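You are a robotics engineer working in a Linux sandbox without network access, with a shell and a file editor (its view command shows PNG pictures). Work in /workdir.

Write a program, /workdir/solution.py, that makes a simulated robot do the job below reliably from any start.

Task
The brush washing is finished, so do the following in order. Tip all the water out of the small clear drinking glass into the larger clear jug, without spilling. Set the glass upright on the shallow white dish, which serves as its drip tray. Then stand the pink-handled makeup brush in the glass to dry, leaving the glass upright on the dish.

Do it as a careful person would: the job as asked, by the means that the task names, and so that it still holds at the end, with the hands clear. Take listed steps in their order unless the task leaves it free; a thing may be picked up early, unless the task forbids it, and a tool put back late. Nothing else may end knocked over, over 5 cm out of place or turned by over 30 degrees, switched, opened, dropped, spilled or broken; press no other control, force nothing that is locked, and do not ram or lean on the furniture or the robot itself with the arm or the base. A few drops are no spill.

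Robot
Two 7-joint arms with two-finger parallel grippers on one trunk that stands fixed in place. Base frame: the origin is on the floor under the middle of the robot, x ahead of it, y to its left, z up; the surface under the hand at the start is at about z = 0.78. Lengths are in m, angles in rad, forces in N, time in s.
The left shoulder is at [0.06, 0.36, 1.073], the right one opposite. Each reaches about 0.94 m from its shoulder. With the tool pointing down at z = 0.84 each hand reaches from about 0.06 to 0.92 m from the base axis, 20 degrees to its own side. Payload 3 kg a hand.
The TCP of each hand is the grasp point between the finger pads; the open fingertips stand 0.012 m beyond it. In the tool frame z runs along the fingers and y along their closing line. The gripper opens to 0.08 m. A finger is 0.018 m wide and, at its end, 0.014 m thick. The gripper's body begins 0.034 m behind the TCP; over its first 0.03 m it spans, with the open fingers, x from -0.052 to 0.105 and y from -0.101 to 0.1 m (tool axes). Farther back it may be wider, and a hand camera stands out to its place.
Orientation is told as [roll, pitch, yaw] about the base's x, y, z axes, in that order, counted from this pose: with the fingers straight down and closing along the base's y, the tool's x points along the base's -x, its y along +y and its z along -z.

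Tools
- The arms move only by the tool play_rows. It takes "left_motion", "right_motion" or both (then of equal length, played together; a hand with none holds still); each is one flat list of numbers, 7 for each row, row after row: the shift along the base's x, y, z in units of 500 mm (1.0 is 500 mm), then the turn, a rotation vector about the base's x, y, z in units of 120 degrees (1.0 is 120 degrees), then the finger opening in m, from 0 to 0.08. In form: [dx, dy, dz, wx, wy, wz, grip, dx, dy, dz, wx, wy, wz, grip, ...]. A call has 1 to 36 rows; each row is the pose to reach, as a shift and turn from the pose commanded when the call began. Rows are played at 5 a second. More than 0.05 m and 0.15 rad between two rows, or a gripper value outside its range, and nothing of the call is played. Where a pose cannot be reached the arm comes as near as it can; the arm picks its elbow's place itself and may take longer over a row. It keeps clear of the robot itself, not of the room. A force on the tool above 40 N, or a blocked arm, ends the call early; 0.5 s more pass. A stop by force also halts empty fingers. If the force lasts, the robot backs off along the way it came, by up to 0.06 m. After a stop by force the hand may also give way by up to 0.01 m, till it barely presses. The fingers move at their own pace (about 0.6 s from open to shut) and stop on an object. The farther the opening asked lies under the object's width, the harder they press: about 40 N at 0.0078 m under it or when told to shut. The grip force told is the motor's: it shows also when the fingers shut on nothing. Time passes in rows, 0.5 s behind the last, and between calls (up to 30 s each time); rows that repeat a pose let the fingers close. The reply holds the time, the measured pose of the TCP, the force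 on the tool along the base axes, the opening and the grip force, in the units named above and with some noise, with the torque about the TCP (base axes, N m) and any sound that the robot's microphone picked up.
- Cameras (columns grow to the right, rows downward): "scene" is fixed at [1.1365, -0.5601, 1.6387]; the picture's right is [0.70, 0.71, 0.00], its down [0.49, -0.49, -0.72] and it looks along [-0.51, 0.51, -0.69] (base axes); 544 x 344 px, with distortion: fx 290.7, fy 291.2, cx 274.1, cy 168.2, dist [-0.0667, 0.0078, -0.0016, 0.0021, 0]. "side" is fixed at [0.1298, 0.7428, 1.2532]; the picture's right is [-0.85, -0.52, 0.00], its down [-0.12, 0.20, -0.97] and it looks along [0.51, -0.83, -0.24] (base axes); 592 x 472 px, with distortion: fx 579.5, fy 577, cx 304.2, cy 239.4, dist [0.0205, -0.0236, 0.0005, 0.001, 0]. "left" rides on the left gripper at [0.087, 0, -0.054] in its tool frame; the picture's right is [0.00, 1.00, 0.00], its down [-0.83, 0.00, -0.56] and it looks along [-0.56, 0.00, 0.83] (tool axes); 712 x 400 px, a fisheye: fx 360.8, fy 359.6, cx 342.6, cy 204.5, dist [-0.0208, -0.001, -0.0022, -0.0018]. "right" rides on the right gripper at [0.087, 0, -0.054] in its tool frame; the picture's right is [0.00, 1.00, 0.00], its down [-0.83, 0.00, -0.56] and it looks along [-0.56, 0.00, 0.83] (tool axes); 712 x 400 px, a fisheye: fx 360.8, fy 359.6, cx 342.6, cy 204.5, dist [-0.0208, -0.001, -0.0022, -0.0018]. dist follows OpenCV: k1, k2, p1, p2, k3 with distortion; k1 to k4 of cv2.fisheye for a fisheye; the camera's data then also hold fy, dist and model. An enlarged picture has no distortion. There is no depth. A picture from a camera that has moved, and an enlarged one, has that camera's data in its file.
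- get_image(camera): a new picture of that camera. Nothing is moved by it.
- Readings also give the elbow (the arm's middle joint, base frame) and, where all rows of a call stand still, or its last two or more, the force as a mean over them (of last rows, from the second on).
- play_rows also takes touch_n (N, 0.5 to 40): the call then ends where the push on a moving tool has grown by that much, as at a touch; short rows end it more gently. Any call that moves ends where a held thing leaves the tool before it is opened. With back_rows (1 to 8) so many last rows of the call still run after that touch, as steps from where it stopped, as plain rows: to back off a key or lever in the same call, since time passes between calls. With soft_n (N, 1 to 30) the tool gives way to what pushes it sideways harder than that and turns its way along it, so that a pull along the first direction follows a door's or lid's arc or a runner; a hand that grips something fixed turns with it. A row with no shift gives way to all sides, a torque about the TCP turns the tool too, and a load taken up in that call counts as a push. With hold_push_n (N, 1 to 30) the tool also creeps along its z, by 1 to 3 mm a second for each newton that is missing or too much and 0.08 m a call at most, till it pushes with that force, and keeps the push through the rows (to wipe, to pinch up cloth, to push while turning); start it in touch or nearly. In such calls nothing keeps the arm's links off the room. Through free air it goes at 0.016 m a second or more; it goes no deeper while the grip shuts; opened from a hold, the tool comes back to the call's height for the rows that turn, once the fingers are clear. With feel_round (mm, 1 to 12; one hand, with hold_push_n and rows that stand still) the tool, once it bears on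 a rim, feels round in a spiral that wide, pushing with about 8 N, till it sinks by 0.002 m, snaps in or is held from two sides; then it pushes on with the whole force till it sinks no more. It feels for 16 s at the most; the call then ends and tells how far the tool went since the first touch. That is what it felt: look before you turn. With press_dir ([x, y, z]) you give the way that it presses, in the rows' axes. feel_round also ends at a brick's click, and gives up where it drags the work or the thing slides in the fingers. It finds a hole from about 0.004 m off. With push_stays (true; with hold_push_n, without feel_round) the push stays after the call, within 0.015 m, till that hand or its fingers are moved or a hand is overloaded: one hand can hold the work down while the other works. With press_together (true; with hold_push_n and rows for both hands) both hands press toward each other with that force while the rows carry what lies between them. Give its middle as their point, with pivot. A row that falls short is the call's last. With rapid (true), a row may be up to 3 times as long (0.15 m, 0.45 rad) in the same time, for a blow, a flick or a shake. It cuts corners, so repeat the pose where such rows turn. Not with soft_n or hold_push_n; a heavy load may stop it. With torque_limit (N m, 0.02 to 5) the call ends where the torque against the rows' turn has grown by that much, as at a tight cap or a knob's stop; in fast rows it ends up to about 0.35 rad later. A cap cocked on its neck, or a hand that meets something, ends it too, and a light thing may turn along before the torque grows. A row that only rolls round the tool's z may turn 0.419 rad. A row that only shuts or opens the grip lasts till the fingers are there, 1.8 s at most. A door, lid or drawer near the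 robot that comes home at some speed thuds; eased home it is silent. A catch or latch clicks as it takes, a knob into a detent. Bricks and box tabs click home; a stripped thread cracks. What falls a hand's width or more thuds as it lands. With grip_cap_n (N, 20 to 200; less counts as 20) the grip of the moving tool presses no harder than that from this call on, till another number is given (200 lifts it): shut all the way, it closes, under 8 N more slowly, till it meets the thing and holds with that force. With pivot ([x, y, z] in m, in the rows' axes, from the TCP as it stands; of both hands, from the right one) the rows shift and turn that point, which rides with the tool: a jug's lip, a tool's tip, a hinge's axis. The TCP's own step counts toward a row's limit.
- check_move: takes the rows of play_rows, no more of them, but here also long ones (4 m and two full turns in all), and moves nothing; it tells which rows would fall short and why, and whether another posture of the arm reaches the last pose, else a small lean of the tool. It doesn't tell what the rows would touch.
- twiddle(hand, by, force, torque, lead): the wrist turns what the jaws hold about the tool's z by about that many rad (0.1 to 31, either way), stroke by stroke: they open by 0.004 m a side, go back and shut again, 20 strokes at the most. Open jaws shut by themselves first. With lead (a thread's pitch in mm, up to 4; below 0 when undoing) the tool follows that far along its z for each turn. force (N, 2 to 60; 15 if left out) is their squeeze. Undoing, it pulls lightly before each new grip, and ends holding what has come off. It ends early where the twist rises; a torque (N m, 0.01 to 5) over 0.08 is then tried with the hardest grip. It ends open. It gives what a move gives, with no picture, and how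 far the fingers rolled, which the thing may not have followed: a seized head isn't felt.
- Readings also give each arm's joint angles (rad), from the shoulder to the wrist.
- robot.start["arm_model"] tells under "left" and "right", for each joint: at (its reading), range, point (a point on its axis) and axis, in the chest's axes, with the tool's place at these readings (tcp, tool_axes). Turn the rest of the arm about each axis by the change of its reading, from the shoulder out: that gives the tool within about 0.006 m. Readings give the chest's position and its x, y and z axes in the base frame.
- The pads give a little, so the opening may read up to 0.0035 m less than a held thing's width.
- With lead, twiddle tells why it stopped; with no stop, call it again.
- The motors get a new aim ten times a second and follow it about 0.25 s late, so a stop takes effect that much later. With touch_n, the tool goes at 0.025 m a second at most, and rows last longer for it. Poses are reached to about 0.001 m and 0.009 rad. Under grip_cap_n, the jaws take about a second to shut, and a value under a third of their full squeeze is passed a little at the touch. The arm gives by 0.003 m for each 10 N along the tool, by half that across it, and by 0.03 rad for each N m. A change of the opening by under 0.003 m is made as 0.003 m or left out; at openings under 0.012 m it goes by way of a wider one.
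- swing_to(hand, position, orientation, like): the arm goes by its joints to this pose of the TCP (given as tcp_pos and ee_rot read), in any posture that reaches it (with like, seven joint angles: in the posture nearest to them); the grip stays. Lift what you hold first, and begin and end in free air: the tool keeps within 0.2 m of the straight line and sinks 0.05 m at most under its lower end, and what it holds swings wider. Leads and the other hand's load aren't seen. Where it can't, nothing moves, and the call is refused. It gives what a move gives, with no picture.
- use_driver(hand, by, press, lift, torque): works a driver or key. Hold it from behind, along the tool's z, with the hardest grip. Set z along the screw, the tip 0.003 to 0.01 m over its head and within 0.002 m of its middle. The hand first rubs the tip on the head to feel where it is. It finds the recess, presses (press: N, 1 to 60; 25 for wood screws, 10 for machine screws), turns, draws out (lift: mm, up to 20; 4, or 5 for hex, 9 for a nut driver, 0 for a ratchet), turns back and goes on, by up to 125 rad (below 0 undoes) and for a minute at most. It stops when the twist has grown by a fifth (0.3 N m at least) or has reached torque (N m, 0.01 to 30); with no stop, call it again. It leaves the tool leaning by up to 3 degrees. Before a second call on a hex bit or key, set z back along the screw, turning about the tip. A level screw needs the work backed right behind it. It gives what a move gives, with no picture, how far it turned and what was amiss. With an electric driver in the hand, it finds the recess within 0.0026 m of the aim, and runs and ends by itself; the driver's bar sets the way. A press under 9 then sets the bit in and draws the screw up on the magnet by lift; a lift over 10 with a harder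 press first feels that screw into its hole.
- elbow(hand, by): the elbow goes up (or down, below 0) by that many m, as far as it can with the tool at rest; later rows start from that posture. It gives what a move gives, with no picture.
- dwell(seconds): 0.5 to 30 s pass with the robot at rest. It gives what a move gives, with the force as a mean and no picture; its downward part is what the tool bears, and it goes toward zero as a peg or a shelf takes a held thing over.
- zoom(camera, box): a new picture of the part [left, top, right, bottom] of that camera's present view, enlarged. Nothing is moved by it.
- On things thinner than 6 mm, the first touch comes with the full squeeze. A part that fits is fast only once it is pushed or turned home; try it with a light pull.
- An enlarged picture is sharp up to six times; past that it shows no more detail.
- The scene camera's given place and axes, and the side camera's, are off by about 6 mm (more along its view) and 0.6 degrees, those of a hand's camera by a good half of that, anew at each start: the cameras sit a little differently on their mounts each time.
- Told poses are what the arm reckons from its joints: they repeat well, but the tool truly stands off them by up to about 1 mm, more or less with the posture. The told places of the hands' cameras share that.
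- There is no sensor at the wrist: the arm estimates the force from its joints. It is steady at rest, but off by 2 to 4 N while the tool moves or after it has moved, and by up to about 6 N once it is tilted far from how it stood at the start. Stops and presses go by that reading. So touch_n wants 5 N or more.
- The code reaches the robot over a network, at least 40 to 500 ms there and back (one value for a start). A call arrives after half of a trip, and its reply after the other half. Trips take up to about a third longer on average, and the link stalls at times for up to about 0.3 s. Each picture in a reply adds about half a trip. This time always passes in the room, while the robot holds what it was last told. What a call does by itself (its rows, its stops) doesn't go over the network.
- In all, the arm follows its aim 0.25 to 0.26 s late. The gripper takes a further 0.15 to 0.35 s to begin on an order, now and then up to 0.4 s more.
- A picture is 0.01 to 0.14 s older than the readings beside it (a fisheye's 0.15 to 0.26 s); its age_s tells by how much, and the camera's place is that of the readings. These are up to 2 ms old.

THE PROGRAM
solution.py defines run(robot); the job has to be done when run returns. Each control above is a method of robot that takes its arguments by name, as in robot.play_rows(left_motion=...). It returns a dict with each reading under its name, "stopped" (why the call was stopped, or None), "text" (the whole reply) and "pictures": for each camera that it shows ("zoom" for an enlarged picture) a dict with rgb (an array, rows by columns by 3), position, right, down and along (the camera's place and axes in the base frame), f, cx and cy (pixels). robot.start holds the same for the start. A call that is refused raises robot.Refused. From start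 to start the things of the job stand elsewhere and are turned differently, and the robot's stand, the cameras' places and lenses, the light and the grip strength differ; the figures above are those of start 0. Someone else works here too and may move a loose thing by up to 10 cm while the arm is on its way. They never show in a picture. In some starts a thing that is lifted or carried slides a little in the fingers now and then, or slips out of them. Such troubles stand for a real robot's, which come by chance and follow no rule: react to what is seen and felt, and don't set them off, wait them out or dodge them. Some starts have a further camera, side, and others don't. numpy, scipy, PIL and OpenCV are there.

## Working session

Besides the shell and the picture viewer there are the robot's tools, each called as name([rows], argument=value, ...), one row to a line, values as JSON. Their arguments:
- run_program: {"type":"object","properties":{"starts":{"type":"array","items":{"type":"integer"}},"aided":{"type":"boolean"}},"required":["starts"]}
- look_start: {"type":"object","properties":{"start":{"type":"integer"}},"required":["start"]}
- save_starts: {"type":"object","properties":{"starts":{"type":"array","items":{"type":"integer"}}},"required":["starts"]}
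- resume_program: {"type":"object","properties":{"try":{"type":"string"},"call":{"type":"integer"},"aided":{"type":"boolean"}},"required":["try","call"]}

Start 0 reads:
time: 0.0
left_tcp_pos: [0.4846, 0.1864, 1.3053]
left_ee_rot: [0.0, 0.0, 0.002]
left_ft_force: [0.0, 0.0, 0.0]
left_wrist_torque: [0.0, 0.0, 0.0]
left_grip_width: 0.08
left_grip_force: 0.1
left_joint angles: [0.183, -0.278, 0.166, 1.763, 0.045, 1.651, 0.349]
left_elbow: [0.049, 0.348, 1.399]
right_tcp_pos: [0.5901, -0.1475, 1.2494]
right_ee_rot: [0.0, -0.002, 0.0]
right_ft_force: [0.0, 0.0, 0.0]
right_wrist_torque: [0.0, 0.0, 0.0]
right_grip_width: 0.08
right_grip_force: 0.1
right_joint angles: [0.293, 0.045, 0.091, 1.555, -0.005, 1.541, 0.384]
right_elbow: [0.15, -0.3251, 1.3851]
chest position: [0.0001, -0.0, 1.0728]
chest axes: [[1.0, 0.0004, 0.0], [-0.0004, 1.0, 0.0], [0.0, 0.0, 1.0]]
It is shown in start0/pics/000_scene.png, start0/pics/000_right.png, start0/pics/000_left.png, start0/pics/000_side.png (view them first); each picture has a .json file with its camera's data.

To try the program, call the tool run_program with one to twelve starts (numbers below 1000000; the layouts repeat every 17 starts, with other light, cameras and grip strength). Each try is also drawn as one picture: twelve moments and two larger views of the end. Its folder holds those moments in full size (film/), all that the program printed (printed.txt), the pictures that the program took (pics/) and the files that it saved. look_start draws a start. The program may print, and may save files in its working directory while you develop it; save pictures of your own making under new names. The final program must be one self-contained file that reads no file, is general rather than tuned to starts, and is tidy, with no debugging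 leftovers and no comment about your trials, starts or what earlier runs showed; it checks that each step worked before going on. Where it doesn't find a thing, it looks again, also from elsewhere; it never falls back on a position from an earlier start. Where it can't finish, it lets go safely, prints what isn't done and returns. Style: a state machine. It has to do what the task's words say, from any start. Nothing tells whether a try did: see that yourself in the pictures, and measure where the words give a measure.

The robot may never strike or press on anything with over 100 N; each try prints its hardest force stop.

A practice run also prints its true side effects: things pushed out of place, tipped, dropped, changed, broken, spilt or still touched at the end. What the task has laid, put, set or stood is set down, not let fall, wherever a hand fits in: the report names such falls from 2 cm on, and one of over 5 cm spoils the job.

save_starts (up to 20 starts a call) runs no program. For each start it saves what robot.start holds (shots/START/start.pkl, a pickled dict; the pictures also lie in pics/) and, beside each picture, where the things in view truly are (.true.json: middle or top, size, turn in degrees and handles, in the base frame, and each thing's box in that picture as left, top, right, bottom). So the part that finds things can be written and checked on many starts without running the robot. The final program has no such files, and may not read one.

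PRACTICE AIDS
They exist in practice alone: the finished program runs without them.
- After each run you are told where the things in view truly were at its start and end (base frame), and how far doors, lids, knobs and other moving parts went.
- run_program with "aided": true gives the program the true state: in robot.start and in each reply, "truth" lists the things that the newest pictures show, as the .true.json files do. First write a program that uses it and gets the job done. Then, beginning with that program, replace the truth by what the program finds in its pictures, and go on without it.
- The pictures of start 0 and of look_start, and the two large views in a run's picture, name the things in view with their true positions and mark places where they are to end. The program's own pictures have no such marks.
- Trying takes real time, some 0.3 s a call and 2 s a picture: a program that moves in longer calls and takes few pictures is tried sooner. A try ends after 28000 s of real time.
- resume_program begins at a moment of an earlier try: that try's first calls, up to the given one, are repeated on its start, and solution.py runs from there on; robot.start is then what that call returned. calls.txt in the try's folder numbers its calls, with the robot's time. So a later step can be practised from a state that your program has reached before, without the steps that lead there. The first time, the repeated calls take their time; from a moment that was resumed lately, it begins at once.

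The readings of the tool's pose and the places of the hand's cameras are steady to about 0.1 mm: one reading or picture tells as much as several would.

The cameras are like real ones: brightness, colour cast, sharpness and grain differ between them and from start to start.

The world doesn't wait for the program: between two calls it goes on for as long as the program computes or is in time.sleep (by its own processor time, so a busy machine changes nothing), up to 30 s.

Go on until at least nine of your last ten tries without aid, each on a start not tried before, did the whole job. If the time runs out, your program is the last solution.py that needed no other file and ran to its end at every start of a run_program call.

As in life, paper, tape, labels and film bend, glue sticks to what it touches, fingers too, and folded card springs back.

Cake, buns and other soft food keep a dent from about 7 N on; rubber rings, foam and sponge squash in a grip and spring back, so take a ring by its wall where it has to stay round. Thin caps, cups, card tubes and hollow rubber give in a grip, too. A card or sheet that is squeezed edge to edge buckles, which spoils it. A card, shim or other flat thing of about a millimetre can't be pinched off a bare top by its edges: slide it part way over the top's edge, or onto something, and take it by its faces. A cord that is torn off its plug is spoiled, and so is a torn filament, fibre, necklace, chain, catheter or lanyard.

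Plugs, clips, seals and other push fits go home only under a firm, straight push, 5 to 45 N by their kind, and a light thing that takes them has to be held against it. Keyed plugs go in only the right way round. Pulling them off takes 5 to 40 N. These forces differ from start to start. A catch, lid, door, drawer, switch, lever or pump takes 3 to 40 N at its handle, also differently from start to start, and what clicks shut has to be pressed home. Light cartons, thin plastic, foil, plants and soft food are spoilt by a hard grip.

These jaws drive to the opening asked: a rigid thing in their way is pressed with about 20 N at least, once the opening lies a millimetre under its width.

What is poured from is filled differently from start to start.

```bash
cd /workdir; ls -laR . | head -50; cat start0/pics/*.json; nproc; python3 -V; pip list 2>/dev/null
```

```text
.:
total 16
drwxr-xr-x  4 agent agent 4096 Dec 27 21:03 .
drwxr-xr-x 22 root  root  4096 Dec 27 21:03 ..
drwxr-xr-x  2 agent agent 4096 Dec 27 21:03 pics
drwxr-xr-x  3 agent agent 4096 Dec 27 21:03 start0

./pics:
total 8
drwxr-xr-x 2 agent agent 4096 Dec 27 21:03 .
drwxr-xr-x 4 agent agent 4096 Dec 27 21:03 ..

./start0:
total 12
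drwxr-xr-x 3 agent agent 4096 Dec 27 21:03 .
drwxr-xr-x 4 agent agent 4096 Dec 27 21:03 ..
drwxr-xr-x 2 agent agent 4096 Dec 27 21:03 pics

./start0/pics:
total 1356
drwxr-xr-x 2 agent agent   4096 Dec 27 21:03 .
drwxr-xr-x 3 agent agent   4096 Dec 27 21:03 ..
-rw-r--r-- 1 agent agent    274 Jan  1  1970 000_left.json
-rw-r--r-- 1 agent agent 360277 Jan  1  1970 000_left.png
-rw-r--r-- 1 agent agent    274 Jan  1  1970 000_right.json
-rw-r--r-- 1 agent agent 374246 Jan  1  1970 000_right.png
-rw-r--r-- 1 agent agent    277 Jan  1  1970 000_scene.json
-rw-r--r-- 1 agent agent 292527 Jan  1  1970 000_scene.png
-rw-r--r-- 1 agent agent    275 Jan  1  1970 000_side.json
-rw-r--r-- 1 agent agent 329865 Jan  1  1970 000_side.png
{"position": [0.3978, 0.1868, 1.3593], "right": [-0.001, 1.0, -0.0008], "down": [0.8272, 0.0013, 0.5619], "along": [0.5619, -0.0001, -0.8272], "f": 360.8, "cx": 342.6, "cy": 204.5, "fy": 359.6, "dist": [-0.0208, -0.001, -0.0022, -0.0018], "model": "fisheye", "age_s": 0.234}{"position": [0.5029, -0.1474, 1.3031], "right": [-0.0003, 1.0, -0.0003], "down": [0.8264, 0.0005, 0.563], "along": [0.563, -0.0001, -0.8264], "f": 360.8, "cx": 342.6, "cy": 204.5, "fy": 359.6, "dist": [-0.0208, -0.001, -0.0022, -0.0018], "model": "fisheye", "age_s": 0.175}{"position": [1.1365, -0.5601, 1.6387], "right": [0.7013, 0.7129, 0.0], "down": [0.4935, -0.4854, -0.7217], "along": [-0.5145, 0.5061, -0.6922], "f": 290.7, "cx": 274.1, "cy": 168.2, "fy": 291.2, "dist": [-0.0667, 0.0078, -0.0016, 0.0021, 0], "model": "radial", "age_s": 0.111}{"position": [0.1298, 0.7428, 1.2532], "right": [-0.8525, -0.5227, 0.0], "down": [-0.124, 0.2022, -0.9715], "along": [0.5078, -0.8281, -0.2372], "f": 579.5, "cx": 304.2, "cy": 239.4, "fy": 577.0, "dist": [0.0205, -0.0236, 0.0005, 0.001, 0], "model":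 "radial", "age_s": 0.111}2
Python 3.13.15
```

View /workdir/start0/pics/000_scene.png

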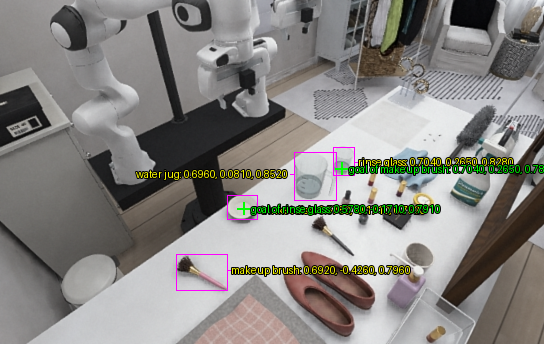

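View /workdir/start0/pics/000_right.png

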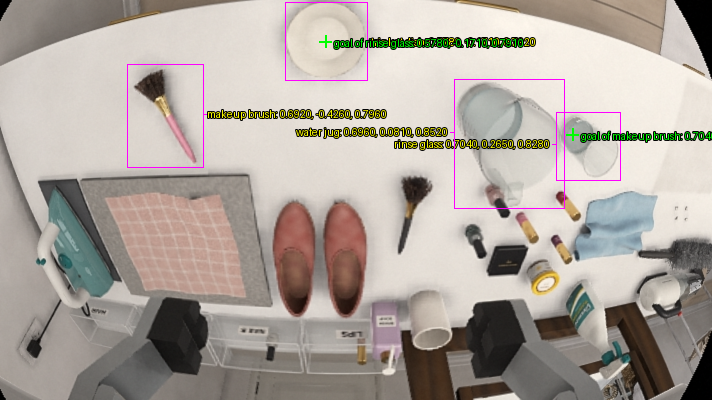

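View /workdir/start0/pics/000_left.png

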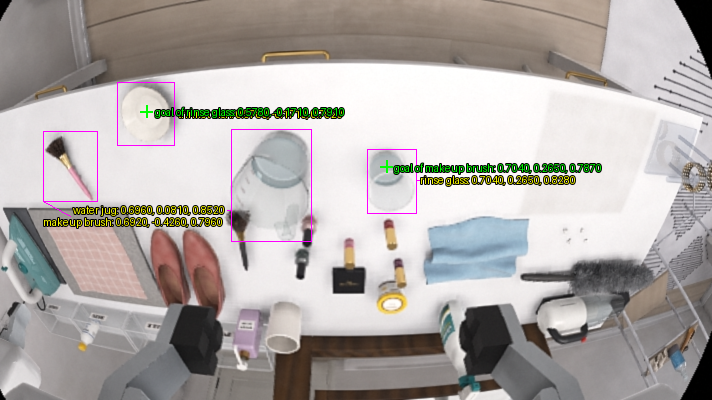

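View /workdir/start0/pics/000_side.png

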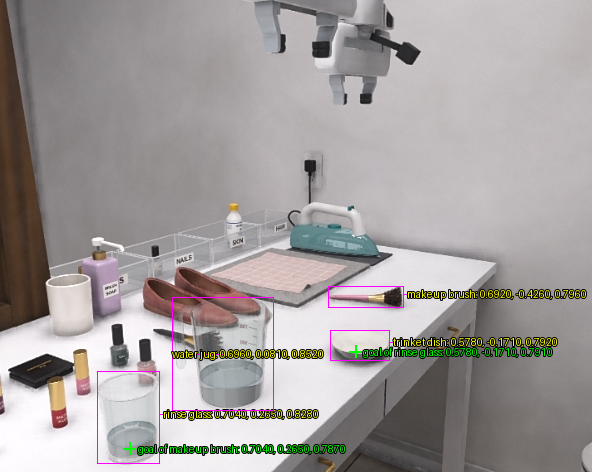

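save_starts(starts=[0,1,2,3,4,5,6,7,8,9,10,11,12,13,14,15,16])

```text
shots/0: start.pkl, pics/000_scene.true.json, pics/000_right.true.json, pics/000_left.true.json, pics/000_side.true.json
shots/1: start.pkl, pics/000_scene.true.json, pics/000_right.true.json, pics/000_left.true.json, pics/000_side.true.json
shots/2: start.pkl, pics/000_scene.true.json, pics/000_right.true.json, pics/000_left.true.json, pics/000_side.true.json
shots/3: start.pkl, pics/000_scene.true.json, pics/000_right.true.json, pics/000_left.true.json, pics/000_side.true.json
shots/4: start.pkl, pics/000_scene.true.json, pics/000_right.true.json, pics/000_left.true.json, pics/000_side.true.json
shots/5: start.pkl, pics/000_scene.true.json, pics/000_right.true.json, pics/000_left.true.json, pics/000_side.true.json
shots/6: start.pkl, pics/000_scene.true.json, pics/000_right.true.json, pics/000_left.true.json, pics/000_side.true.json
shots/7: start.pkl, pics/000_scene.true.json, pics/000_right.true.json, pics/000_left.true.json, pics/000_side.true.json
shots/8: start.pkl, pics/000_scene.true.json, pics/000_right.true.json, pics/000_left.true.json, pics/000_side.true.json
shots/9: start.pkl, pics/000_scene.true.json, pics/000_right.true.json, pics/000_left.true.json, pics/000_side.true.json
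shots/10: start.pkl, pics/000_scene.true.json, pics/000_right.true.json, pics/000_left.true.json, pics/000_side.true.json
shots/11: start.pkl, pics/000_scene.true.json, pics/000_right.true.json, pics/000_left.true.json, pics/000_side.true.json
shots/12: start.pkl, pics/000_scene.true.json, pics/000_right.true.json, pics/000_left.true.json, pics/000_side.true.json
shots/13: start.pkl, pics/000_scene.true.json, pics/000_right.true.json, pics/000_left.true.json, pics/000_side.true.json
shots/14: start.pkl, pics/000_scene.true.json, pics/000_right.true.json, pics/000_left.true.json, pics/000_side.true.json
shots/15: start.pkl, pics/000_scene.true.json, pics/000_right.true.json, pics/000_left.true.json, pics/000_side.true.json
shots/16: start.pkl, pics/000_scene.true.json, pics/000_right.true.json, pics/000_left.true.json, pics/000_side.true.json
```

```bash
cd /workdir; python3 -c "
import numpy, scipy, cv2, PIL; print(numpy.__version__, scipy.__version__, cv2.__version__, PIL.__version__)
try:
    import matplotlib; print('mpl')
except Exception as e: print(e)
"; free -g; ls -R shots | head -30
```

```text
2.3.5 1.16.1 4.12.0 12.3.0
No module named 'matplotlib'
               total        used        free      shared  buff/cache   available
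Mem:               3           0           3           0           0           3
Swap:              0           0           0
shots:
0
1
10
11
12
13
14
15
16
2
3
4
5
6
7
8
9

shots/0:
pics
start.pkl

shots/0/pics:
000_left.json
000_left.png
000_left.true.json
000_right.json
000_right.png
000_right.true.json
```

```bash
cd /workdir; cat shots/0/pics/000_right.true.json; echo; python3 -c "
import pickle, json, glob
d=pickle.load(open('shots/0/start.pkl','rb'))
for k,v in d.items():
    if k=='pictures':
        for c,p in v.items(): print(c,{a:(b if a!='rgb' else b.shape) for a,b in p.items()})
    else: print(k,repr(v))
"
```

```text
{"time_s": 0.0, "things": [{"name": "rinse glass", "centre": [0.704, 0.265, 0.828], "size": [0.078, 0.074, 0.095], "yaw": 93.0, "tilt": 0, "foot_top_z": [0.78, 0.875], "box": [556, 112, 620, 180]}, {"name": "water jug", "centre": [0.696, 0.081, 0.852], "size": [0.173, 0.12, 0.145], "yaw": 10.0, "tilt": 0, "foot_top_z": [0.78, 0.925], "handles": [[0.775, 0.095, 0.86]], "box": [454, 79, 564, 208]}, {"name": "trinket dish", "centre": [0.578, -0.171, 0.792], "size": [0.11, 0.11, 0.024], "yaw": 33.0, "tilt": 0, "foot_top_z": [0.78, 0.804], "box": [285, 2, 367, 80]}, {"name": "makeup brush", "centre": [0.692, -0.426, 0.796], "size": [0.173, 0.031, 0.031], "yaw": -162.0, "tilt": 0, "foot_top_z": [0.78, 0.811], "box": [127, 64, 203, 167]}]}
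stopped None
text 'time: 0.0\nleft_tcp_pos: [0.4846, 0.1864, 1.3053]\nleft_ee_rot: [0.0, 0.0, 0.002]\nleft_ft_force: [0.0, 0.0, 0.0]\nleft_wrist_torque: [0.0, 0.0, 0.0]\nleft_grip_width: 0.08\nleft_grip_force: 0.1\nleft_joint angles: [0.183, -0.278, 0.166, 1.763, 0.045, 1.651, 0.349]\nleft_elbow: [0.049, 0.348, 1.399]\nright_tcp_pos: [0.5901, -0.1475, 1.2494]\nright_ee_rot: [0.0, -0.002, 0.0]\nright_ft_force: [0.0, 0.0, 0.0]\nright_wrist_torque: [0.0, 0.0, 0.0]\nright_grip_width: 0.08\nright_grip_force: 0.1\nright_joint angles: [0.293, 0.045, 0.091, 1.555, -0.005, 1.541, 0.384]\nright_elbow: [0.15, -0.3251, 1.3851]\nchest position: [0.0001, -0.0, 1.0728]\nchest axes: [[1.0, 0.0004, 0.0], [-0.0004, 1.0, 0.0], [0.0, 0.0, 1.0]]'
time 0.0
left_tcp_pos [0.4846, 0.1864, 1.3053]
left_ee_rot [0.0, 0.0, 0.002]
left_ft_force [0.0, 0.0, 0.0]
left_wrist_torque [0.0, 0.0, 0.0]
left_grip_width 0.08
left_grip_force 0.1
left_joint angles [0.183, -0.278, 0.166, 1.763, 0.045, 1.651, 0.349]
left_elbow [0.049, 0.348, 1.399]
right_tcp_pos [0.5901, -0.1475, 1.2494]
right_ee_rot [0.0, -0.002, 0.0]
right_ft_force [0.0, 0.0, 0.0]
right_wrist_torque [0.0, 0.0, 0.0]
right_grip_width 0.08
right_grip_force 0.1
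right_joint angles [0.293, 0.045, 0.091, 1.555, -0.005, 1.541, 0.384]
right_elbow [0.15, -0.3251, 1.3851]
chest position [0.0001, -0.0, 1.0728]
chest axes [[1.0, 0.0004, 0.0], [-0.0004, 1.0, 0.0], [0.0, 0.0, 1.0]]
scene {'position': array([ 1.1365, -0.5601,  1.6387]), 'right': array([0.7013, 0.7129, 0.    ]), 'down': array([ 0.4935, -0.4854, -0.7217]), 'along': array([-0.5145,  0.5061, -0.6922]), 'f': 290.7, 'cx': 274.1, 'cy': 168.2, 'fy': 291.2, 'dist': array([-0.0667,  0.0078, -0.0016,  0.0021,  0.    ]), 'model': 'radial', 'age_s': 0.111, 'rgb': (344, 544, 3)}
right {'position': array([ 0.5029, -0.1474,  1.3031]), 'right': array([-3.e-04,  1.e+00, -3.e-04]), 'down': array([8.264e-01, 5.000e-04, 5.630e-01]), 'along': array([ 5.630e-01, -1.000e-04, -8.264e-01]), 'f': 360.8, 'cx': 342.6, 'cy': 204.5, 'fy': 359.6, 'dist': array([-0.0208, -0.001 , -0.0022, -0.0018]), 'model': 'fisheye', 'age_s': 0.175, 'rgb': (400, 712, 3)}
left {'position': array([0.3978, 0.1868, 1.3593]), 'right': array([-1.e-03,  1.e+00, -8.e-04]), 'down': array([0.8272, 0.0013, 0.5619]), 'along': array([ 5.619e-01, -1.000e-04, -8.272e-01]), 'f': 360.8, 'cx': 342.6, 'cy': 204.5, 'fy': 359.6, 'dist': array([-0.0208, -0.001 , -0.0022, -0.0018]), 'model': 'fisheye', 'age_s': 0.234, 'rgb': (400, 712, 3)}
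side {'position': array([0.1298, 0.7428, 1.2532]), 'right': array([-0.8525, -0.5227,  0.    ]), 'down': array([-0.124 ,  0.2022, -0.9715]), 'along': array([ 0.5078, -0.8281, -0.2372]), 'f': 579.5, 'cx': 304.2, 'cy': 239.4, 'fy': 577.0, 'dist': array([ 0.0205, -0.0236,  0.0005,  0.001 ,  0.    ]), 'model': 'radial', 'age_s': 0.111, 'rgb': (472, 592, 3)}
arm_model {'left': {'at': [0.18413, -0.27663, 0.16633, 1.76296, 0.04538, 1.65108, 0.34854], 'range': [[-2.86234, 2.86234], [-1.72788, 1.72788], [-2.86234, 2.86234], [0.10472, 3.03687], [-2.86234, 2.86234], [-0.57596, 3.12414], [-3.64774, 2.07694]], 'point': [[0.06, 0.36, 0.0], [0.06, 0.36, 0.0], [-0.0249, 0.3758, 0.304], [0.0496, 0.348, 0.3262], [0.4019, 0.2163, 0.4393], [0.4019, 0.2163, 0.4393], [0.4846, 0.1863, 0.3324]], 'axis': [[0.0, 0.0, -1.0], [0.183, 0.9831, 0.0], [0.2685, -0.05, -0.962], [0.3372, 0.9404, 0.0452], [-0.937, 0.3399, -0.0807], [0.341, 0.9401, 0.0], [-0.0005, 0.0002, 1.0]], 'slides': [False, False, False, False, False, False, False], 'tcp': [0.4847, 0.1862, 0.2324], 'tool_axes': [[-1.0, -0.0006, -0.0005], [-0.0006, 1.0, -0.0002], [0.0005, -0.0002, -1.0]]}, 'right': {'at': [0.29304, 0.04485, 0.09058, 1.55474, -0.00454, 1.54043, 0.38345], 'range': [[-2.86234, 2.86234], [-1.72788, 1.72788], [-2.86234, 2.86234], [0.10472, 3.03687], [-2.86234, 2.86234], [-0.57596, 3.12414], [-3.64774, 2.07694]], 'point': [[0.06, -0.36, 0.0], [0.06, -0.36, 0.0], [0.0735, -0.3559, 0.3157], [0.15, -0.3251, 0.312], [0.5082, -0.1808, 0.3835], [0.5082, -0.1808, 0.3835], [0.59, -0.1478, 0.2766]], 'axis': [[0.0, 0.0, 1.0], [-0.2889, 0.9574, 0.0], [0.0429, 0.0129, 0.999], [-0.3743, 0.9273, 0.004], [0.9269, 0.3742, -0.0286], [-0.3744, 0.9273, -0.0005], [0.0017, 0.0002, -1.0]], 'slides': [False, False, False, False, False, False, False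], 'tcp': [0.5902, -0.1478, 0.1766], 'tool_axes': [[-1.0, -0.0003, -0.0017], [-0.0003, 1.0, 0.0002], [0.0017, 0.0002, -1.0]]}}
```

```bash
cd /workdir; python3 -c "
import pickle, json, glob
for s in range(17):
    d=pickle.load(open(f'shots/{s}/start.pkl','rb'))
    th={}
    for f in glob.glob(f'shots/{s}/pics/*.true.json'):
        for t in json.load(open(f))['things']: th[t['name']]=t
    print(s,d['left_tcp_pos'],d['right_tcp_pos'],d['left_ee_rot'],d['right_ee_rot'],d['chest position'],list(d['pictures']),d['pictures']['left']['rgb'].shape,d['pictures']['left']['f'],d['pictures']['scene']['position'])
    for n,t in sorted(th.items()): print('    ',n,t['centre'],t['size'],t['yaw'],t['foot_top_z'],t.get('handles'))
"
python3 -c "
import cv2,numpy as np
for c in ['right','left','scene']:
  for k in range(0,17,6):
    ims=[cv2.resize(cv2.imread(f'/workdir/shots/{s}/pics/000_{c}.png'),(712,400)) for s in range(k,min(17,k+6))]
    while len(ims)<6: ims.append(ims[0]*0)
    cv2.imwrite(f'/tmp/m_{c}_{k}.png',np.vstack([np.hstack(ims[i:i+2]) for i in (0,2,4)]))
"
```

```text
0 [0.4846, 0.1864, 1.3053] [0.5901, -0.1475, 1.2494] [0.0, 0.0, 0.002] [0.0, -0.002, 0.0] [0.0001, -0.0, 1.0728] ['scene', 'right', 'left', 'side'] (400, 712, 3) 360.8 [ 1.1365 -0.5601  1.6387]
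     makeup brush [0.692, -0.426, 0.796] [0.173, 0.031, 0.031] -162.0 [0.78, 0.811] None
     rinse glass [0.704, 0.265, 0.828] [0.078, 0.074, 0.095] 93.0 [0.78, 0.875] None
     trinket dish [0.578, -0.171, 0.792] [0.11, 0.11, 0.024] 33.0 [0.78, 0.804] None
     water jug [0.696, 0.081, 0.852] [0.173, 0.12, 0.145] 10.0 [0.78, 0.925] [[0.775, 0.095, 0.86]]
1 [0.4551, 0.3554, 1.2875] [0.5543, -0.0797, 1.2277] [0.0, 0.0, 0.0] [0.0, 0.0, 0.0] [-0.0001, 0.0001, 1.0729] ['scene', 'right', 'left', 'side'] (400, 712, 3) 360.8 [0.7338 0.9071 1.5677]
     makeup brush [0.806, -0.235, 0.796] [0.173, 0.031, 0.031] 63.0 [0.78, 0.811] None
     rinse glass [0.732, 0.442, 0.828] [0.078, 0.074, 0.095] -150.0 [0.78, 0.875] None
     trinket dish [0.629, -0.16, 0.792] [0.11, 0.11, 0.024] -65.0 [0.78, 0.804] None
     water jug [0.723, 0.051, 0.852] [0.173, 0.12, 0.145] 18.0 [0.78, 0.925] [[0.8, 0.076, 0.86]]
2 [0.4985, 0.4075, 1.2576] [0.5351, -0.1187, 1.2544] [0.0, 0.0, 0.0] [0.0, 0.0, -0.002] [-0.0002, 0.0001, 1.073] ['scene', 'right', 'left', 'side'] (400, 712, 3) 360.8 [ 1.4334 -0.2109  1.9995]
     makeup brush [0.755, -0.307, 0.796] [0.173, 0.031, 0.031] 89.0 [0.78, 0.811] None
     rinse glass [0.564, 0.358, 0.828] [0.078, 0.074, 0.095] -140.0 [0.78, 0.875] None
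     trinket dish [0.586, -0.179, 0.792] [0.11, 0.11, 0.024] -53.0 [0.78, 0.804] None
     water jug [0.667, 0.08, 0.852] [0.173, 0.12, 0.145] -46.0 [0.78, 0.925] [[0.723, 0.022, 0.86]]
3 [0.5459, 0.2793, 1.2715] [0.5797, -0.1727, 1.2759] [-0.002, -0.002, 0.0] [0.0, -0.002, 0.002] [-0.0, -0.0, 1.0729] ['scene', 'right', 'left', 'side'] (400, 712, 3) 360.8 [ 0.8999 -0.5908  1.6756]
     makeup brush [0.62, -0.355, 0.796] [0.173, 0.031, 0.031] 16.0 [0.78, 0.811] None
     rinse glass [0.651, 0.284, 0.828] [0.078, 0.074, 0.095] -88.0 [0.78, 0.875] None
     trinket dish [0.592, -0.11, 0.792] [0.11, 0.11, 0.024] -153.0 [0.78, 0.804] None
     water jug [0.631, 0.095, 0.852] [0.173, 0.12, 0.145] 137.0 [0.78, 0.925] [[0.572, 0.15, 0.86]]
4 [0.5835, 0.3622, 1.2891] [0.481, -0.0616, 1.2253] [0.0, 0.002, 0.002] [0.0, 0.0, 0.002] [-0.0, -0.0, 1.073] ['scene', 'right', 'left', 'side'] (400, 712, 3) 360.8 [ 1.128  -0.3815  1.8021]
     makeup brush [0.594, -0.442, 0.796] [0.173, 0.031, 0.031] -91.0 [0.78, 0.811] None
     rinse glass [0.717, 0.464, 0.828] [0.078, 0.074, 0.095] -1.0 [0.78, 0.875] None
     trinket dish [0.603, -0.199, 0.792] [0.11, 0.11, 0.024] -62.0 [0.78, 0.804] None
     water jug [0.594, 0.087, 0.852] [0.173, 0.12, 0.145] -25.0 [0.78, 0.925] [[0.667, 0.052, 0.86]]
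5 [0.508, 0.326, 1.266] [0.6307, -0.1533, 1.1994] [0.0, 0.0, 0.0] [0.0, 0.0, 0.002] [-0.0001, 0.0, 1.0729] ['scene', 'right', 'left', 'side'] (400, 712, 3) 360.8 [1.1413 0.2369 1.7465]
     makeup brush [0.653, -0.279, 0.796] [0.173, 0.031, 0.031] 179.0 [0.78, 0.811] None
     rinse glass [0.764, 0.375, 0.828] [0.078, 0.074, 0.095] 67.0 [0.78, 0.875] None
     trinket dish [0.598, -0.138, 0.792] [0.11, 0.11, 0.024] 88.0 [0.78, 0.804] None
     water jug [0.635, 0.077, 0.852] [0.173, 0.12, 0.145] -128.0 [0.78, 0.925] [[0.585, 0.014, 0.86]]
6 [0.6054, 0.2912, 1.2345] [0.6239, -0.235, 1.2453] [0.0, 0.002, 0.0] [0.0, 0.0, 0.0] [-0.0001, 0.0, 1.0731] ['scene', 'right', 'left', 'side'] (400, 712, 3) 360.8 [ 1.1946 -0.3893  1.629 ]
     makeup brush [0.632, -0.35, 0.796] [0.173, 0.031, 0.031] -83.0 [0.78, 0.811] None
     rinse glass [0.681, 0.251, 0.828] [0.078, 0.074, 0.095] -141.0 [0.78, 0.875] None
     trinket dish [0.633, -0.175, 0.792] [0.11, 0.11, 0.024] -31.0 [0.78, 0.804] None
     water jug [0.699, 0.022, 0.852] [0.173, 0.12, 0.145] 146.0 [0.78, 0.925] [[0.632, 0.067, 0.86]]
7 [0.6123, 0.24, 1.2217] [0.4861, -0.2032, 1.2767] [0.0, 0.0, 0.0] [0.0, -0.002, -0.002] [0.0001, 0.0001, 1.0731] ['scene', 'right', 'left', 'side'] (400, 712, 3) 360.8 [1.     0.6127 1.6411]
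     makeup brush [0.702, -0.561, 0.796] [0.173, 0.031, 0.031] -25.0 [0.78, 0.811] None
     rinse glass [0.564, 0.322, 0.828] [0.078, 0.074, 0.095] 110.0 [0.78, 0.875] None
     trinket dish [0.665, -0.246, 0.792] [0.11, 0.11, 0.024] -170.0 [0.78, 0.804] None
     water jug [0.677, -0.007, 0.852] [0.173, 0.12, 0.145] -27.0 [0.78, 0.925] [[0.749, -0.042, 0.86]]
8 [0.6382, 0.2743, 1.2331] [0.5857, -0.2119, 1.2764] [0.002, -0.002, 0.0] [0.0, -0.002, 0.0] [-0.0001, -0.0001, 1.0731] ['scene', 'right', 'left', 'side'] (400, 712, 3) 360.8 [ 0.1785 -0.8084  1.5066]
     makeup brush [0.64, -0.407, 0.796] [0.173, 0.031, 0.031] -59.0 [0.78, 0.811] None
     rinse glass [0.647, 0.291, 0.828] [0.078, 0.074, 0.095] 128.0 [0.78, 0.875] None
     trinket dish [0.721, -0.238, 0.792] [0.11, 0.11, 0.024] 179.0 [0.78, 0.804] None
     water jug [0.596, 0.015, 0.852] [0.173, 0.12, 0.145] 91.0 [0.78, 0.925] [[0.595, 0.095, 0.86]]
9 [0.4135, 0.4056, 1.2596] [0.4823, -0.0524, 1.2068] [0.0, 0.0, 0.0] [0.002, 0.0, 0.002] [-0.0, -0.0, 1.0729] ['scene', 'right', 'left', 'side'] (400, 712, 3) 360.8 [1.2025 0.0092 2.1011]
     makeup brush [0.64, -0.03, 0.796] [0.173, 0.031, 0.031] 176.0 [0.78, 0.811] None
     polish cap [0.67, 0.1, 0.821] [0.019, 0.019, 0.068] 110.0 [0.787, 0.855] None
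     rinse glass [0.518, 0.459, 0.828] [0.078, 0.074, 0.095] 106.0 [0.78, 0.875] None
     trinket dish [0.353, -0.261, 0.792] [0.11, 0.11, 0.024] 88.0 [0.78, 0.804] None
     water jug [0.359, 0.127, 0.852] [0.173, 0.12, 0.145] -177.0 [0.78, 0.925] [[0.279, 0.124, 0.86]]
10 [0.5253, 0.3561, 1.2891] [0.5242, -0.0793, 1.2509] [0.0, -0.002, -0.002] [0.0, 0.002, 0.0] [0.0001, -0.0, 1.0731] ['scene', 'right', 'left', 'side'] (400, 712, 3) 360.8 [ 1.1115 -0.2647  1.683 ]
     makeup brush [0.567, -0.278, 0.796] [0.173, 0.031, 0.031] -69.0 [0.78, 0.811] None
     rinse glass [0.685, 0.296, 0.828] [0.078, 0.074, 0.095] 156.0 [0.78, 0.875] None
     trinket dish [0.611, -0.075, 0.792] [0.11, 0.11, 0.024] 117.0 [0.78, 0.804] None
     water jug [0.638, 0.111, 0.852] [0.173, 0.12, 0.145] -89.0 [0.78, 0.925] [[0.64, 0.031, 0.86]]
11 [0.5403, 0.3301, 1.2437] [0.6245, -0.2833, 1.2758] [0.0, 0.0, 0.0] [0.0, 0.0, 0.002] [-0.0001, 0.0001, 1.0731] ['scene', 'right', 'left', 'side'] (400, 712, 3) 360.8 [ 1.1325 -0.5926  1.5746]
     makeup brush [0.683, -0.367, 0.796] [0.173, 0.031, 0.031] 80.0 [0.78, 0.811] None
     rinse glass [0.757, 0.242, 0.828] [0.078, 0.074, 0.095] 143.0 [0.78, 0.875] None
     trinket dish [0.614, -0.178, 0.792] [0.11, 0.11, 0.024] -31.0 [0.78, 0.804] None
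     water jug [0.643, 0.064, 0.852] [0.173, 0.12, 0.145] 176.0 [0.78, 0.925] [[0.563, 0.069, 0.86]]
12 [0.5057, 0.3207, 1.2685] [0.6198, -0.1206, 1.2173] [0.002, 0.0, 0.0] [0.0, 0.0, 0.0] [0.0002, 0.0001, 1.0731] ['scene', 'right', 'left', 'side'] (400, 712, 3) 360.8 [ 1.2919 -0.4678  1.4935]
     makeup brush [0.744, -0.325, 0.796] [0.173, 0.031, 0.031] 82.0 [0.78, 0.811] None
     rinse glass [0.662, 0.286, 0.828] [0.078, 0.074, 0.095] 25.0 [0.78, 0.875] None
     trinket dish [0.74, -0.12, 0.792] [0.11, 0.11, 0.024] -168.0 [0.78, 0.804] None
     water jug [0.696, 0.09, 0.852] [0.173, 0.12, 0.145] -179.0 [0.78, 0.925] [[0.616, 0.088, 0.86]]
13 [0.5397, 0.3452, 1.2608] [0.5614, -0.2207, 1.245] [0.0, 0.0, 0.0] [0.0, 0.0, 0.0] [0.0001, -0.0001, 1.073] ['scene', 'right', 'left', 'side'] (400, 712, 3) 360.8 [ 1.1384 -0.3323  1.6866]
     makeup brush [0.738, -0.273, 0.796] [0.173, 0.031, 0.031] 5.0 [0.78, 0.811] None
     rinse glass [0.741, 0.261, 0.828] [0.078, 0.074, 0.095] -5.0 [0.78, 0.875] None
     trinket dish [0.651, -0.114, 0.792] [0.11, 0.11, 0.024] 96.0 [0.78, 0.804] None
     water jug [0.594, 0.079, 0.852] [0.173, 0.12, 0.145] -154.0 [0.78, 0.925] [[0.522, 0.044, 0.86]]
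14 [0.5551, 0.3102, 1.295] [0.5281, -0.171, 1.2205] [0.0, 0.0, 0.0] [0.0, 0.0, 0.0] [-0.0001, -0.0001, 1.073] ['scene', 'right', 'left', 'side'] (400, 712, 3) 360.8 [1.1358 0.3293 1.7892]
     makeup brush [0.807, -0.284, 0.796] [0.173, 0.031, 0.031] 30.0 [0.78, 0.811] None
     rinse glass [0.743, 0.315, 0.828] [0.078, 0.074, 0.095] -133.0 [0.78, 0.875] None
     trinket dish [0.628, -0.139, 0.792] [0.11, 0.11, 0.024] -24.0 [0.78, 0.804] None
     water jug [0.74, 0.027, 0.852] [0.173, 0.12, 0.145] -166.0 [0.78, 0.925] [[0.662, 0.008, 0.86]]
15 [0.5412, 0.3291, 1.2946] [0.5635, -0.1246, 1.2917] [0.0, 0.0, 0.0] [0.0, 0.0, 0.0] [0.0001, -0.0001, 1.073] ['scene', 'right', 'left', 'side'] (400, 712, 3) 360.8 [ 0.9032 -0.5366  1.7347]
     makeup brush [0.612, -0.381, 0.796] [0.173, 0.031, 0.031] 6.0 [0.78, 0.811] None
     rinse glass [0.622, 0.337, 0.828] [0.078, 0.074, 0.095] -123.0 [0.78, 0.875] None
     trinket dish [0.574, -0.042, 0.792] [0.11, 0.11, 0.024] 77.0 [0.78, 0.804] None
     water jug [0.571, 0.152, 0.852] [0.173, 0.12, 0.145] 41.0 [0.78, 0.925] [[0.632, 0.204, 0.86]]
16 [0.509, 0.3926, 1.2815] [0.5481, -0.1697, 1.2946] [0.0, 0.0, 0.0] [0.0, 0.0, 0.0] [0.0, 0.0002, 1.073] ['scene', 'right', 'left', 'side'] (400, 712, 3) 360.8 [ 1.1248 -0.644   1.6771]
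     makeup brush [0.676, -0.448, 0.796] [0.173, 0.031, 0.031] 75.0 [0.78, 0.811] None
     rinse glass [0.735, 0.447, 0.828] [0.078, 0.074, 0.095] 145.0 [0.78, 0.875] None
     trinket dish [0.646, -0.181, 0.792] [0.11, 0.11, 0.024] 103.0 [0.78, 0.804] None
     water jug [0.725, 0.046, 0.852] [0.173, 0.12, 0.145] 66.0 [0.78, 0.925] [[0.757, 0.12, 0.86]]
```

View /tmp/m_right_0.png

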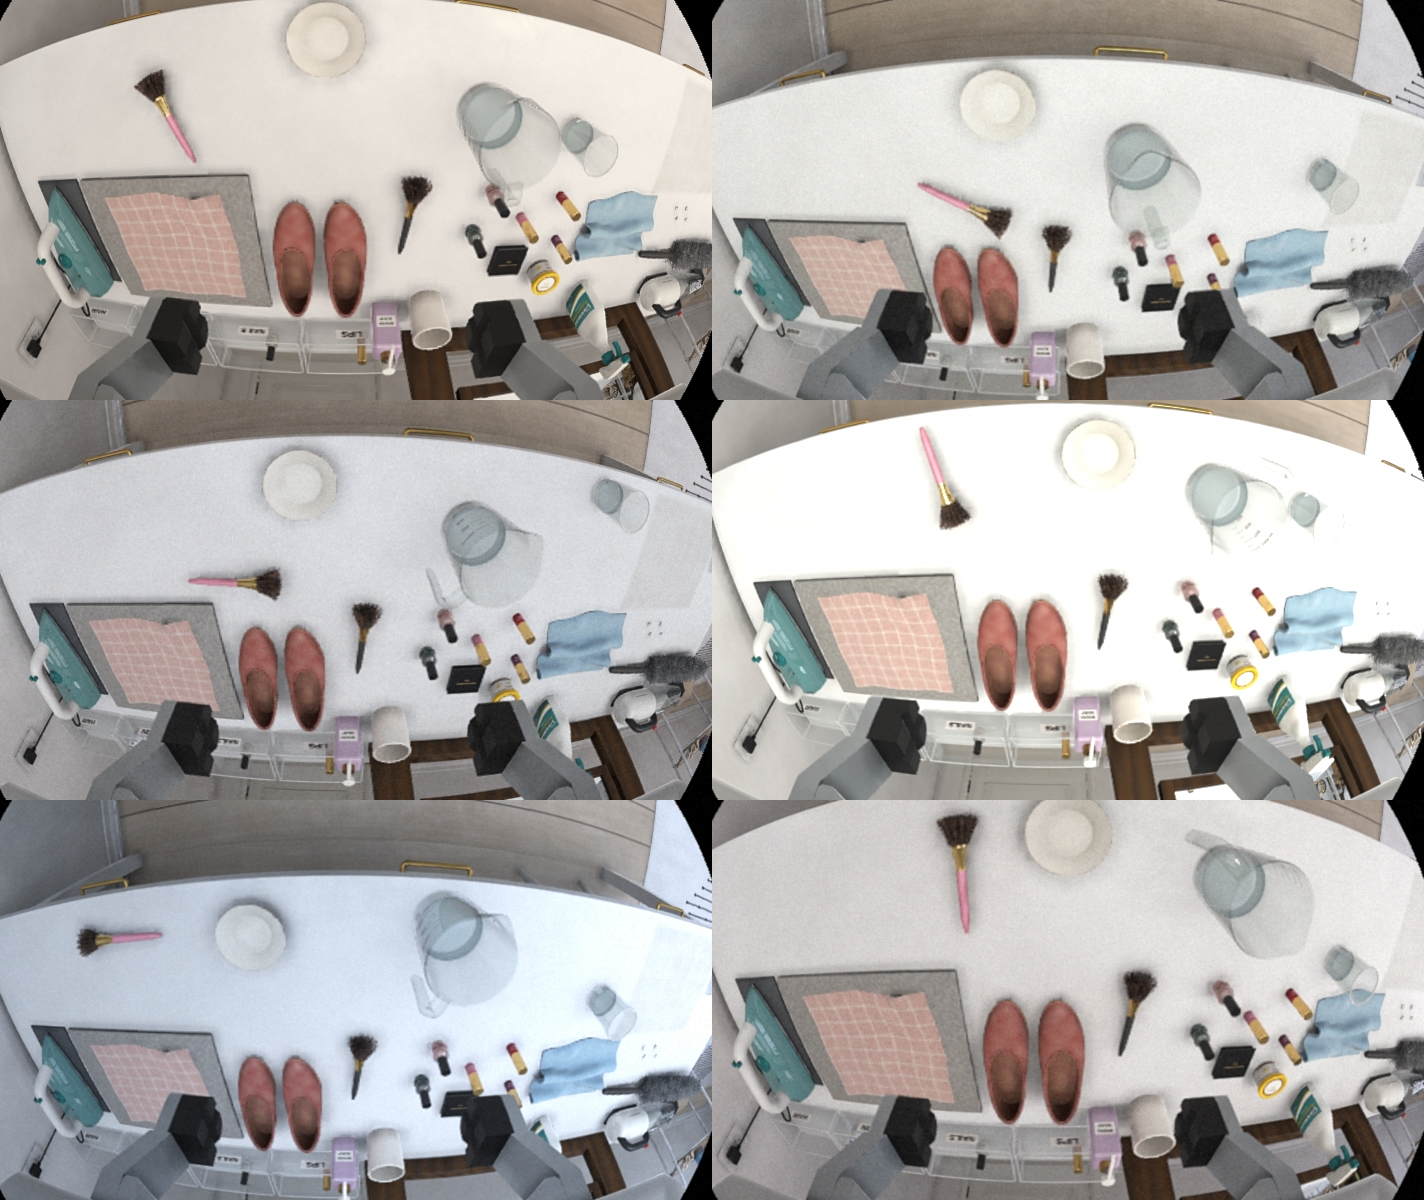

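View /tmp/m_left_6.png

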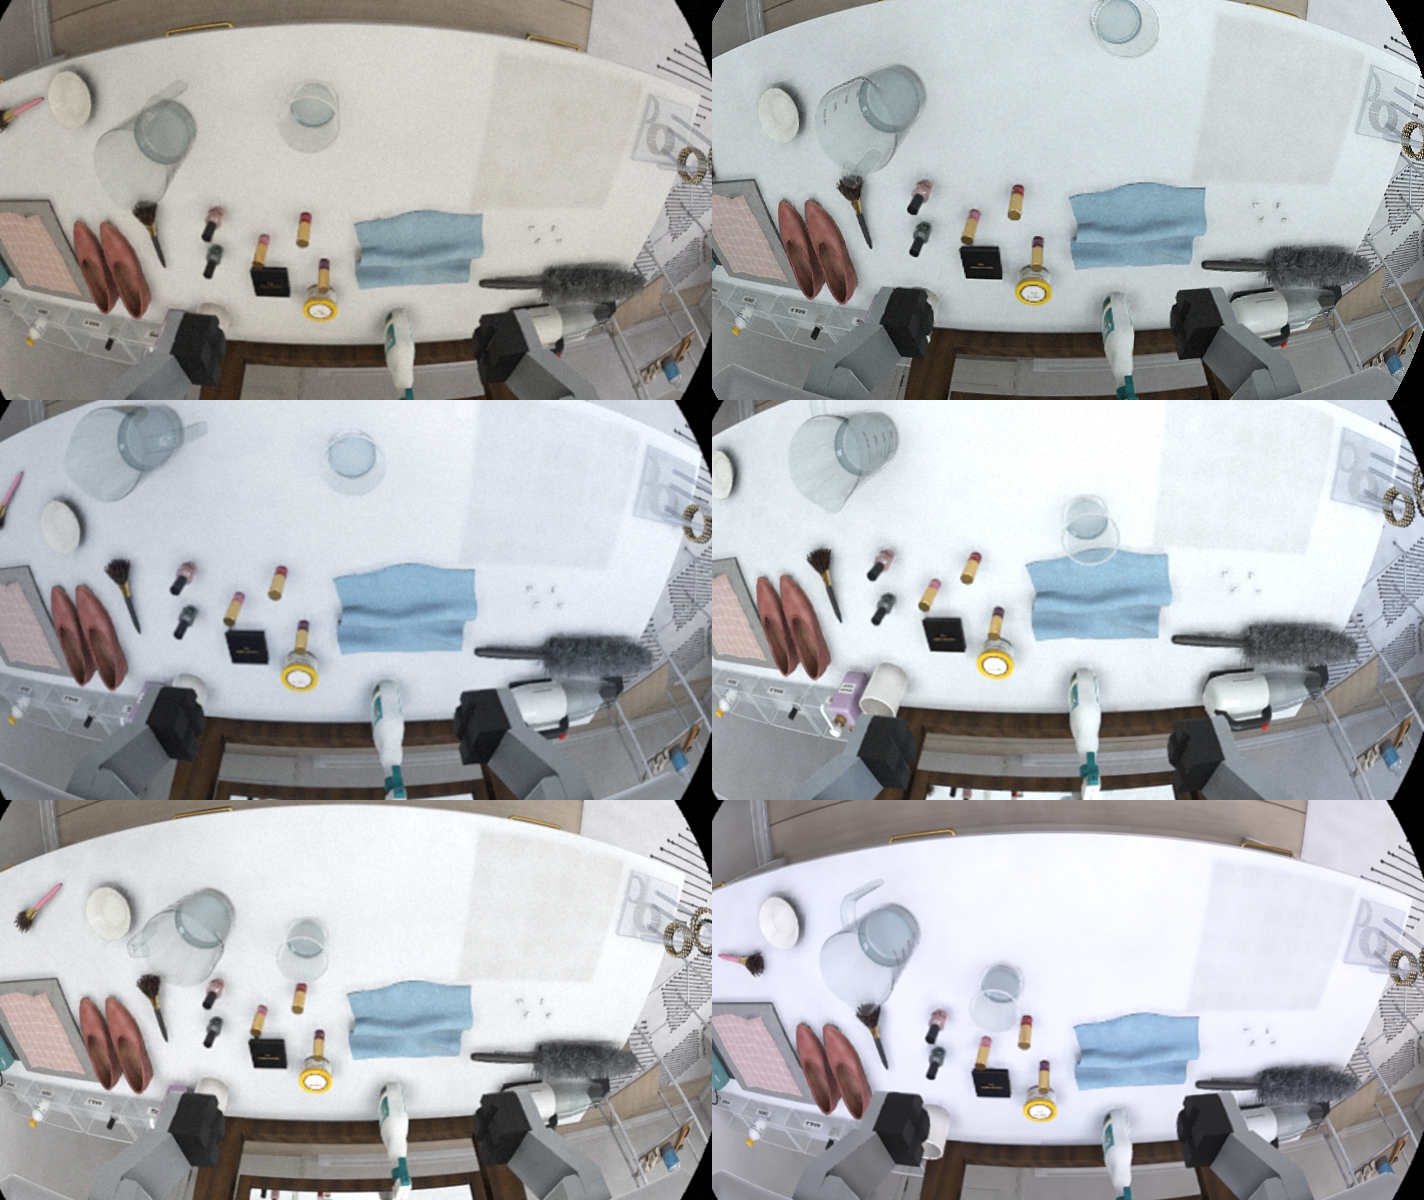

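View /tmp/m_scene_6.png

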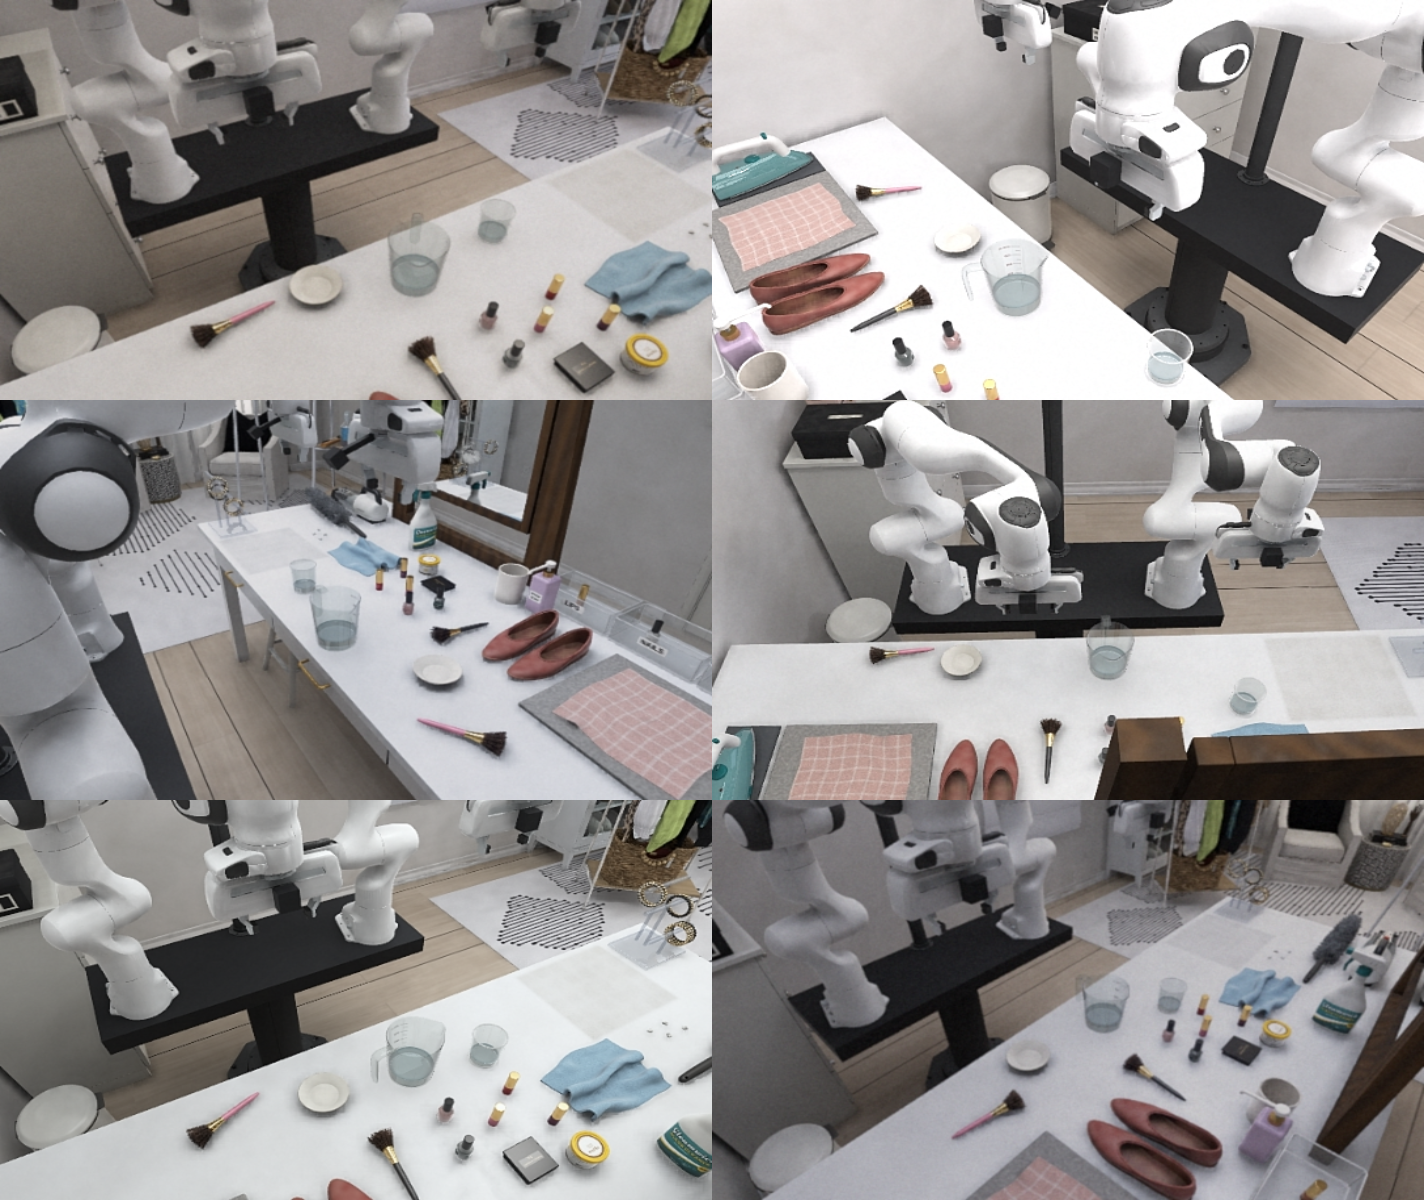

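look_start(start=9)

```text
time: 0.0
left_tcp_pos: [0.4135, 0.4056, 1.2596]
left_ee_rot: [0.0, 0.0, 0.0]
left_ft_force: [0.0, 0.0, 0.0]
left_wrist_torque: [0.0, 0.0, 0.0]
left_grip_width: 0.08
left_grip_force: 0.0
left_joint angles: [0.033, -0.618, -0.11, 2.169, -0.065, 1.588, -0.058]
left_elbow: [-0.0559, 0.373, 1.378]
right_tcp_pos: [0.4823, -0.0524, 1.2068]
right_ee_rot: [0.002, 0.0, 0.002]
right_ft_force: [0.0, 0.0, 0.0]
right_wrist_torque: [0.0, 0.0, 0.0]
right_grip_width: 0.08
right_grip_force: 0.1
right_joint angles: [0.536, -0.127, 0.087, 1.868, 0.012, 1.4, 0.62]
right_elbow: [0.0918, -0.3331, 1.3972]
chest position: [-0.0, -0.0, 1.0729]
chest axes: [[1.0, 0.0, 0.0], [0.0, 1.0, 0.0], [0.0, 0.0, 1.0]]
pictures: runs/002_start9/pics/000_scene.png, runs/002_start9/pics/000_right.png, runs/002_start9/pics/000_left.png, runs/002_start9/pics/000_side.png
```

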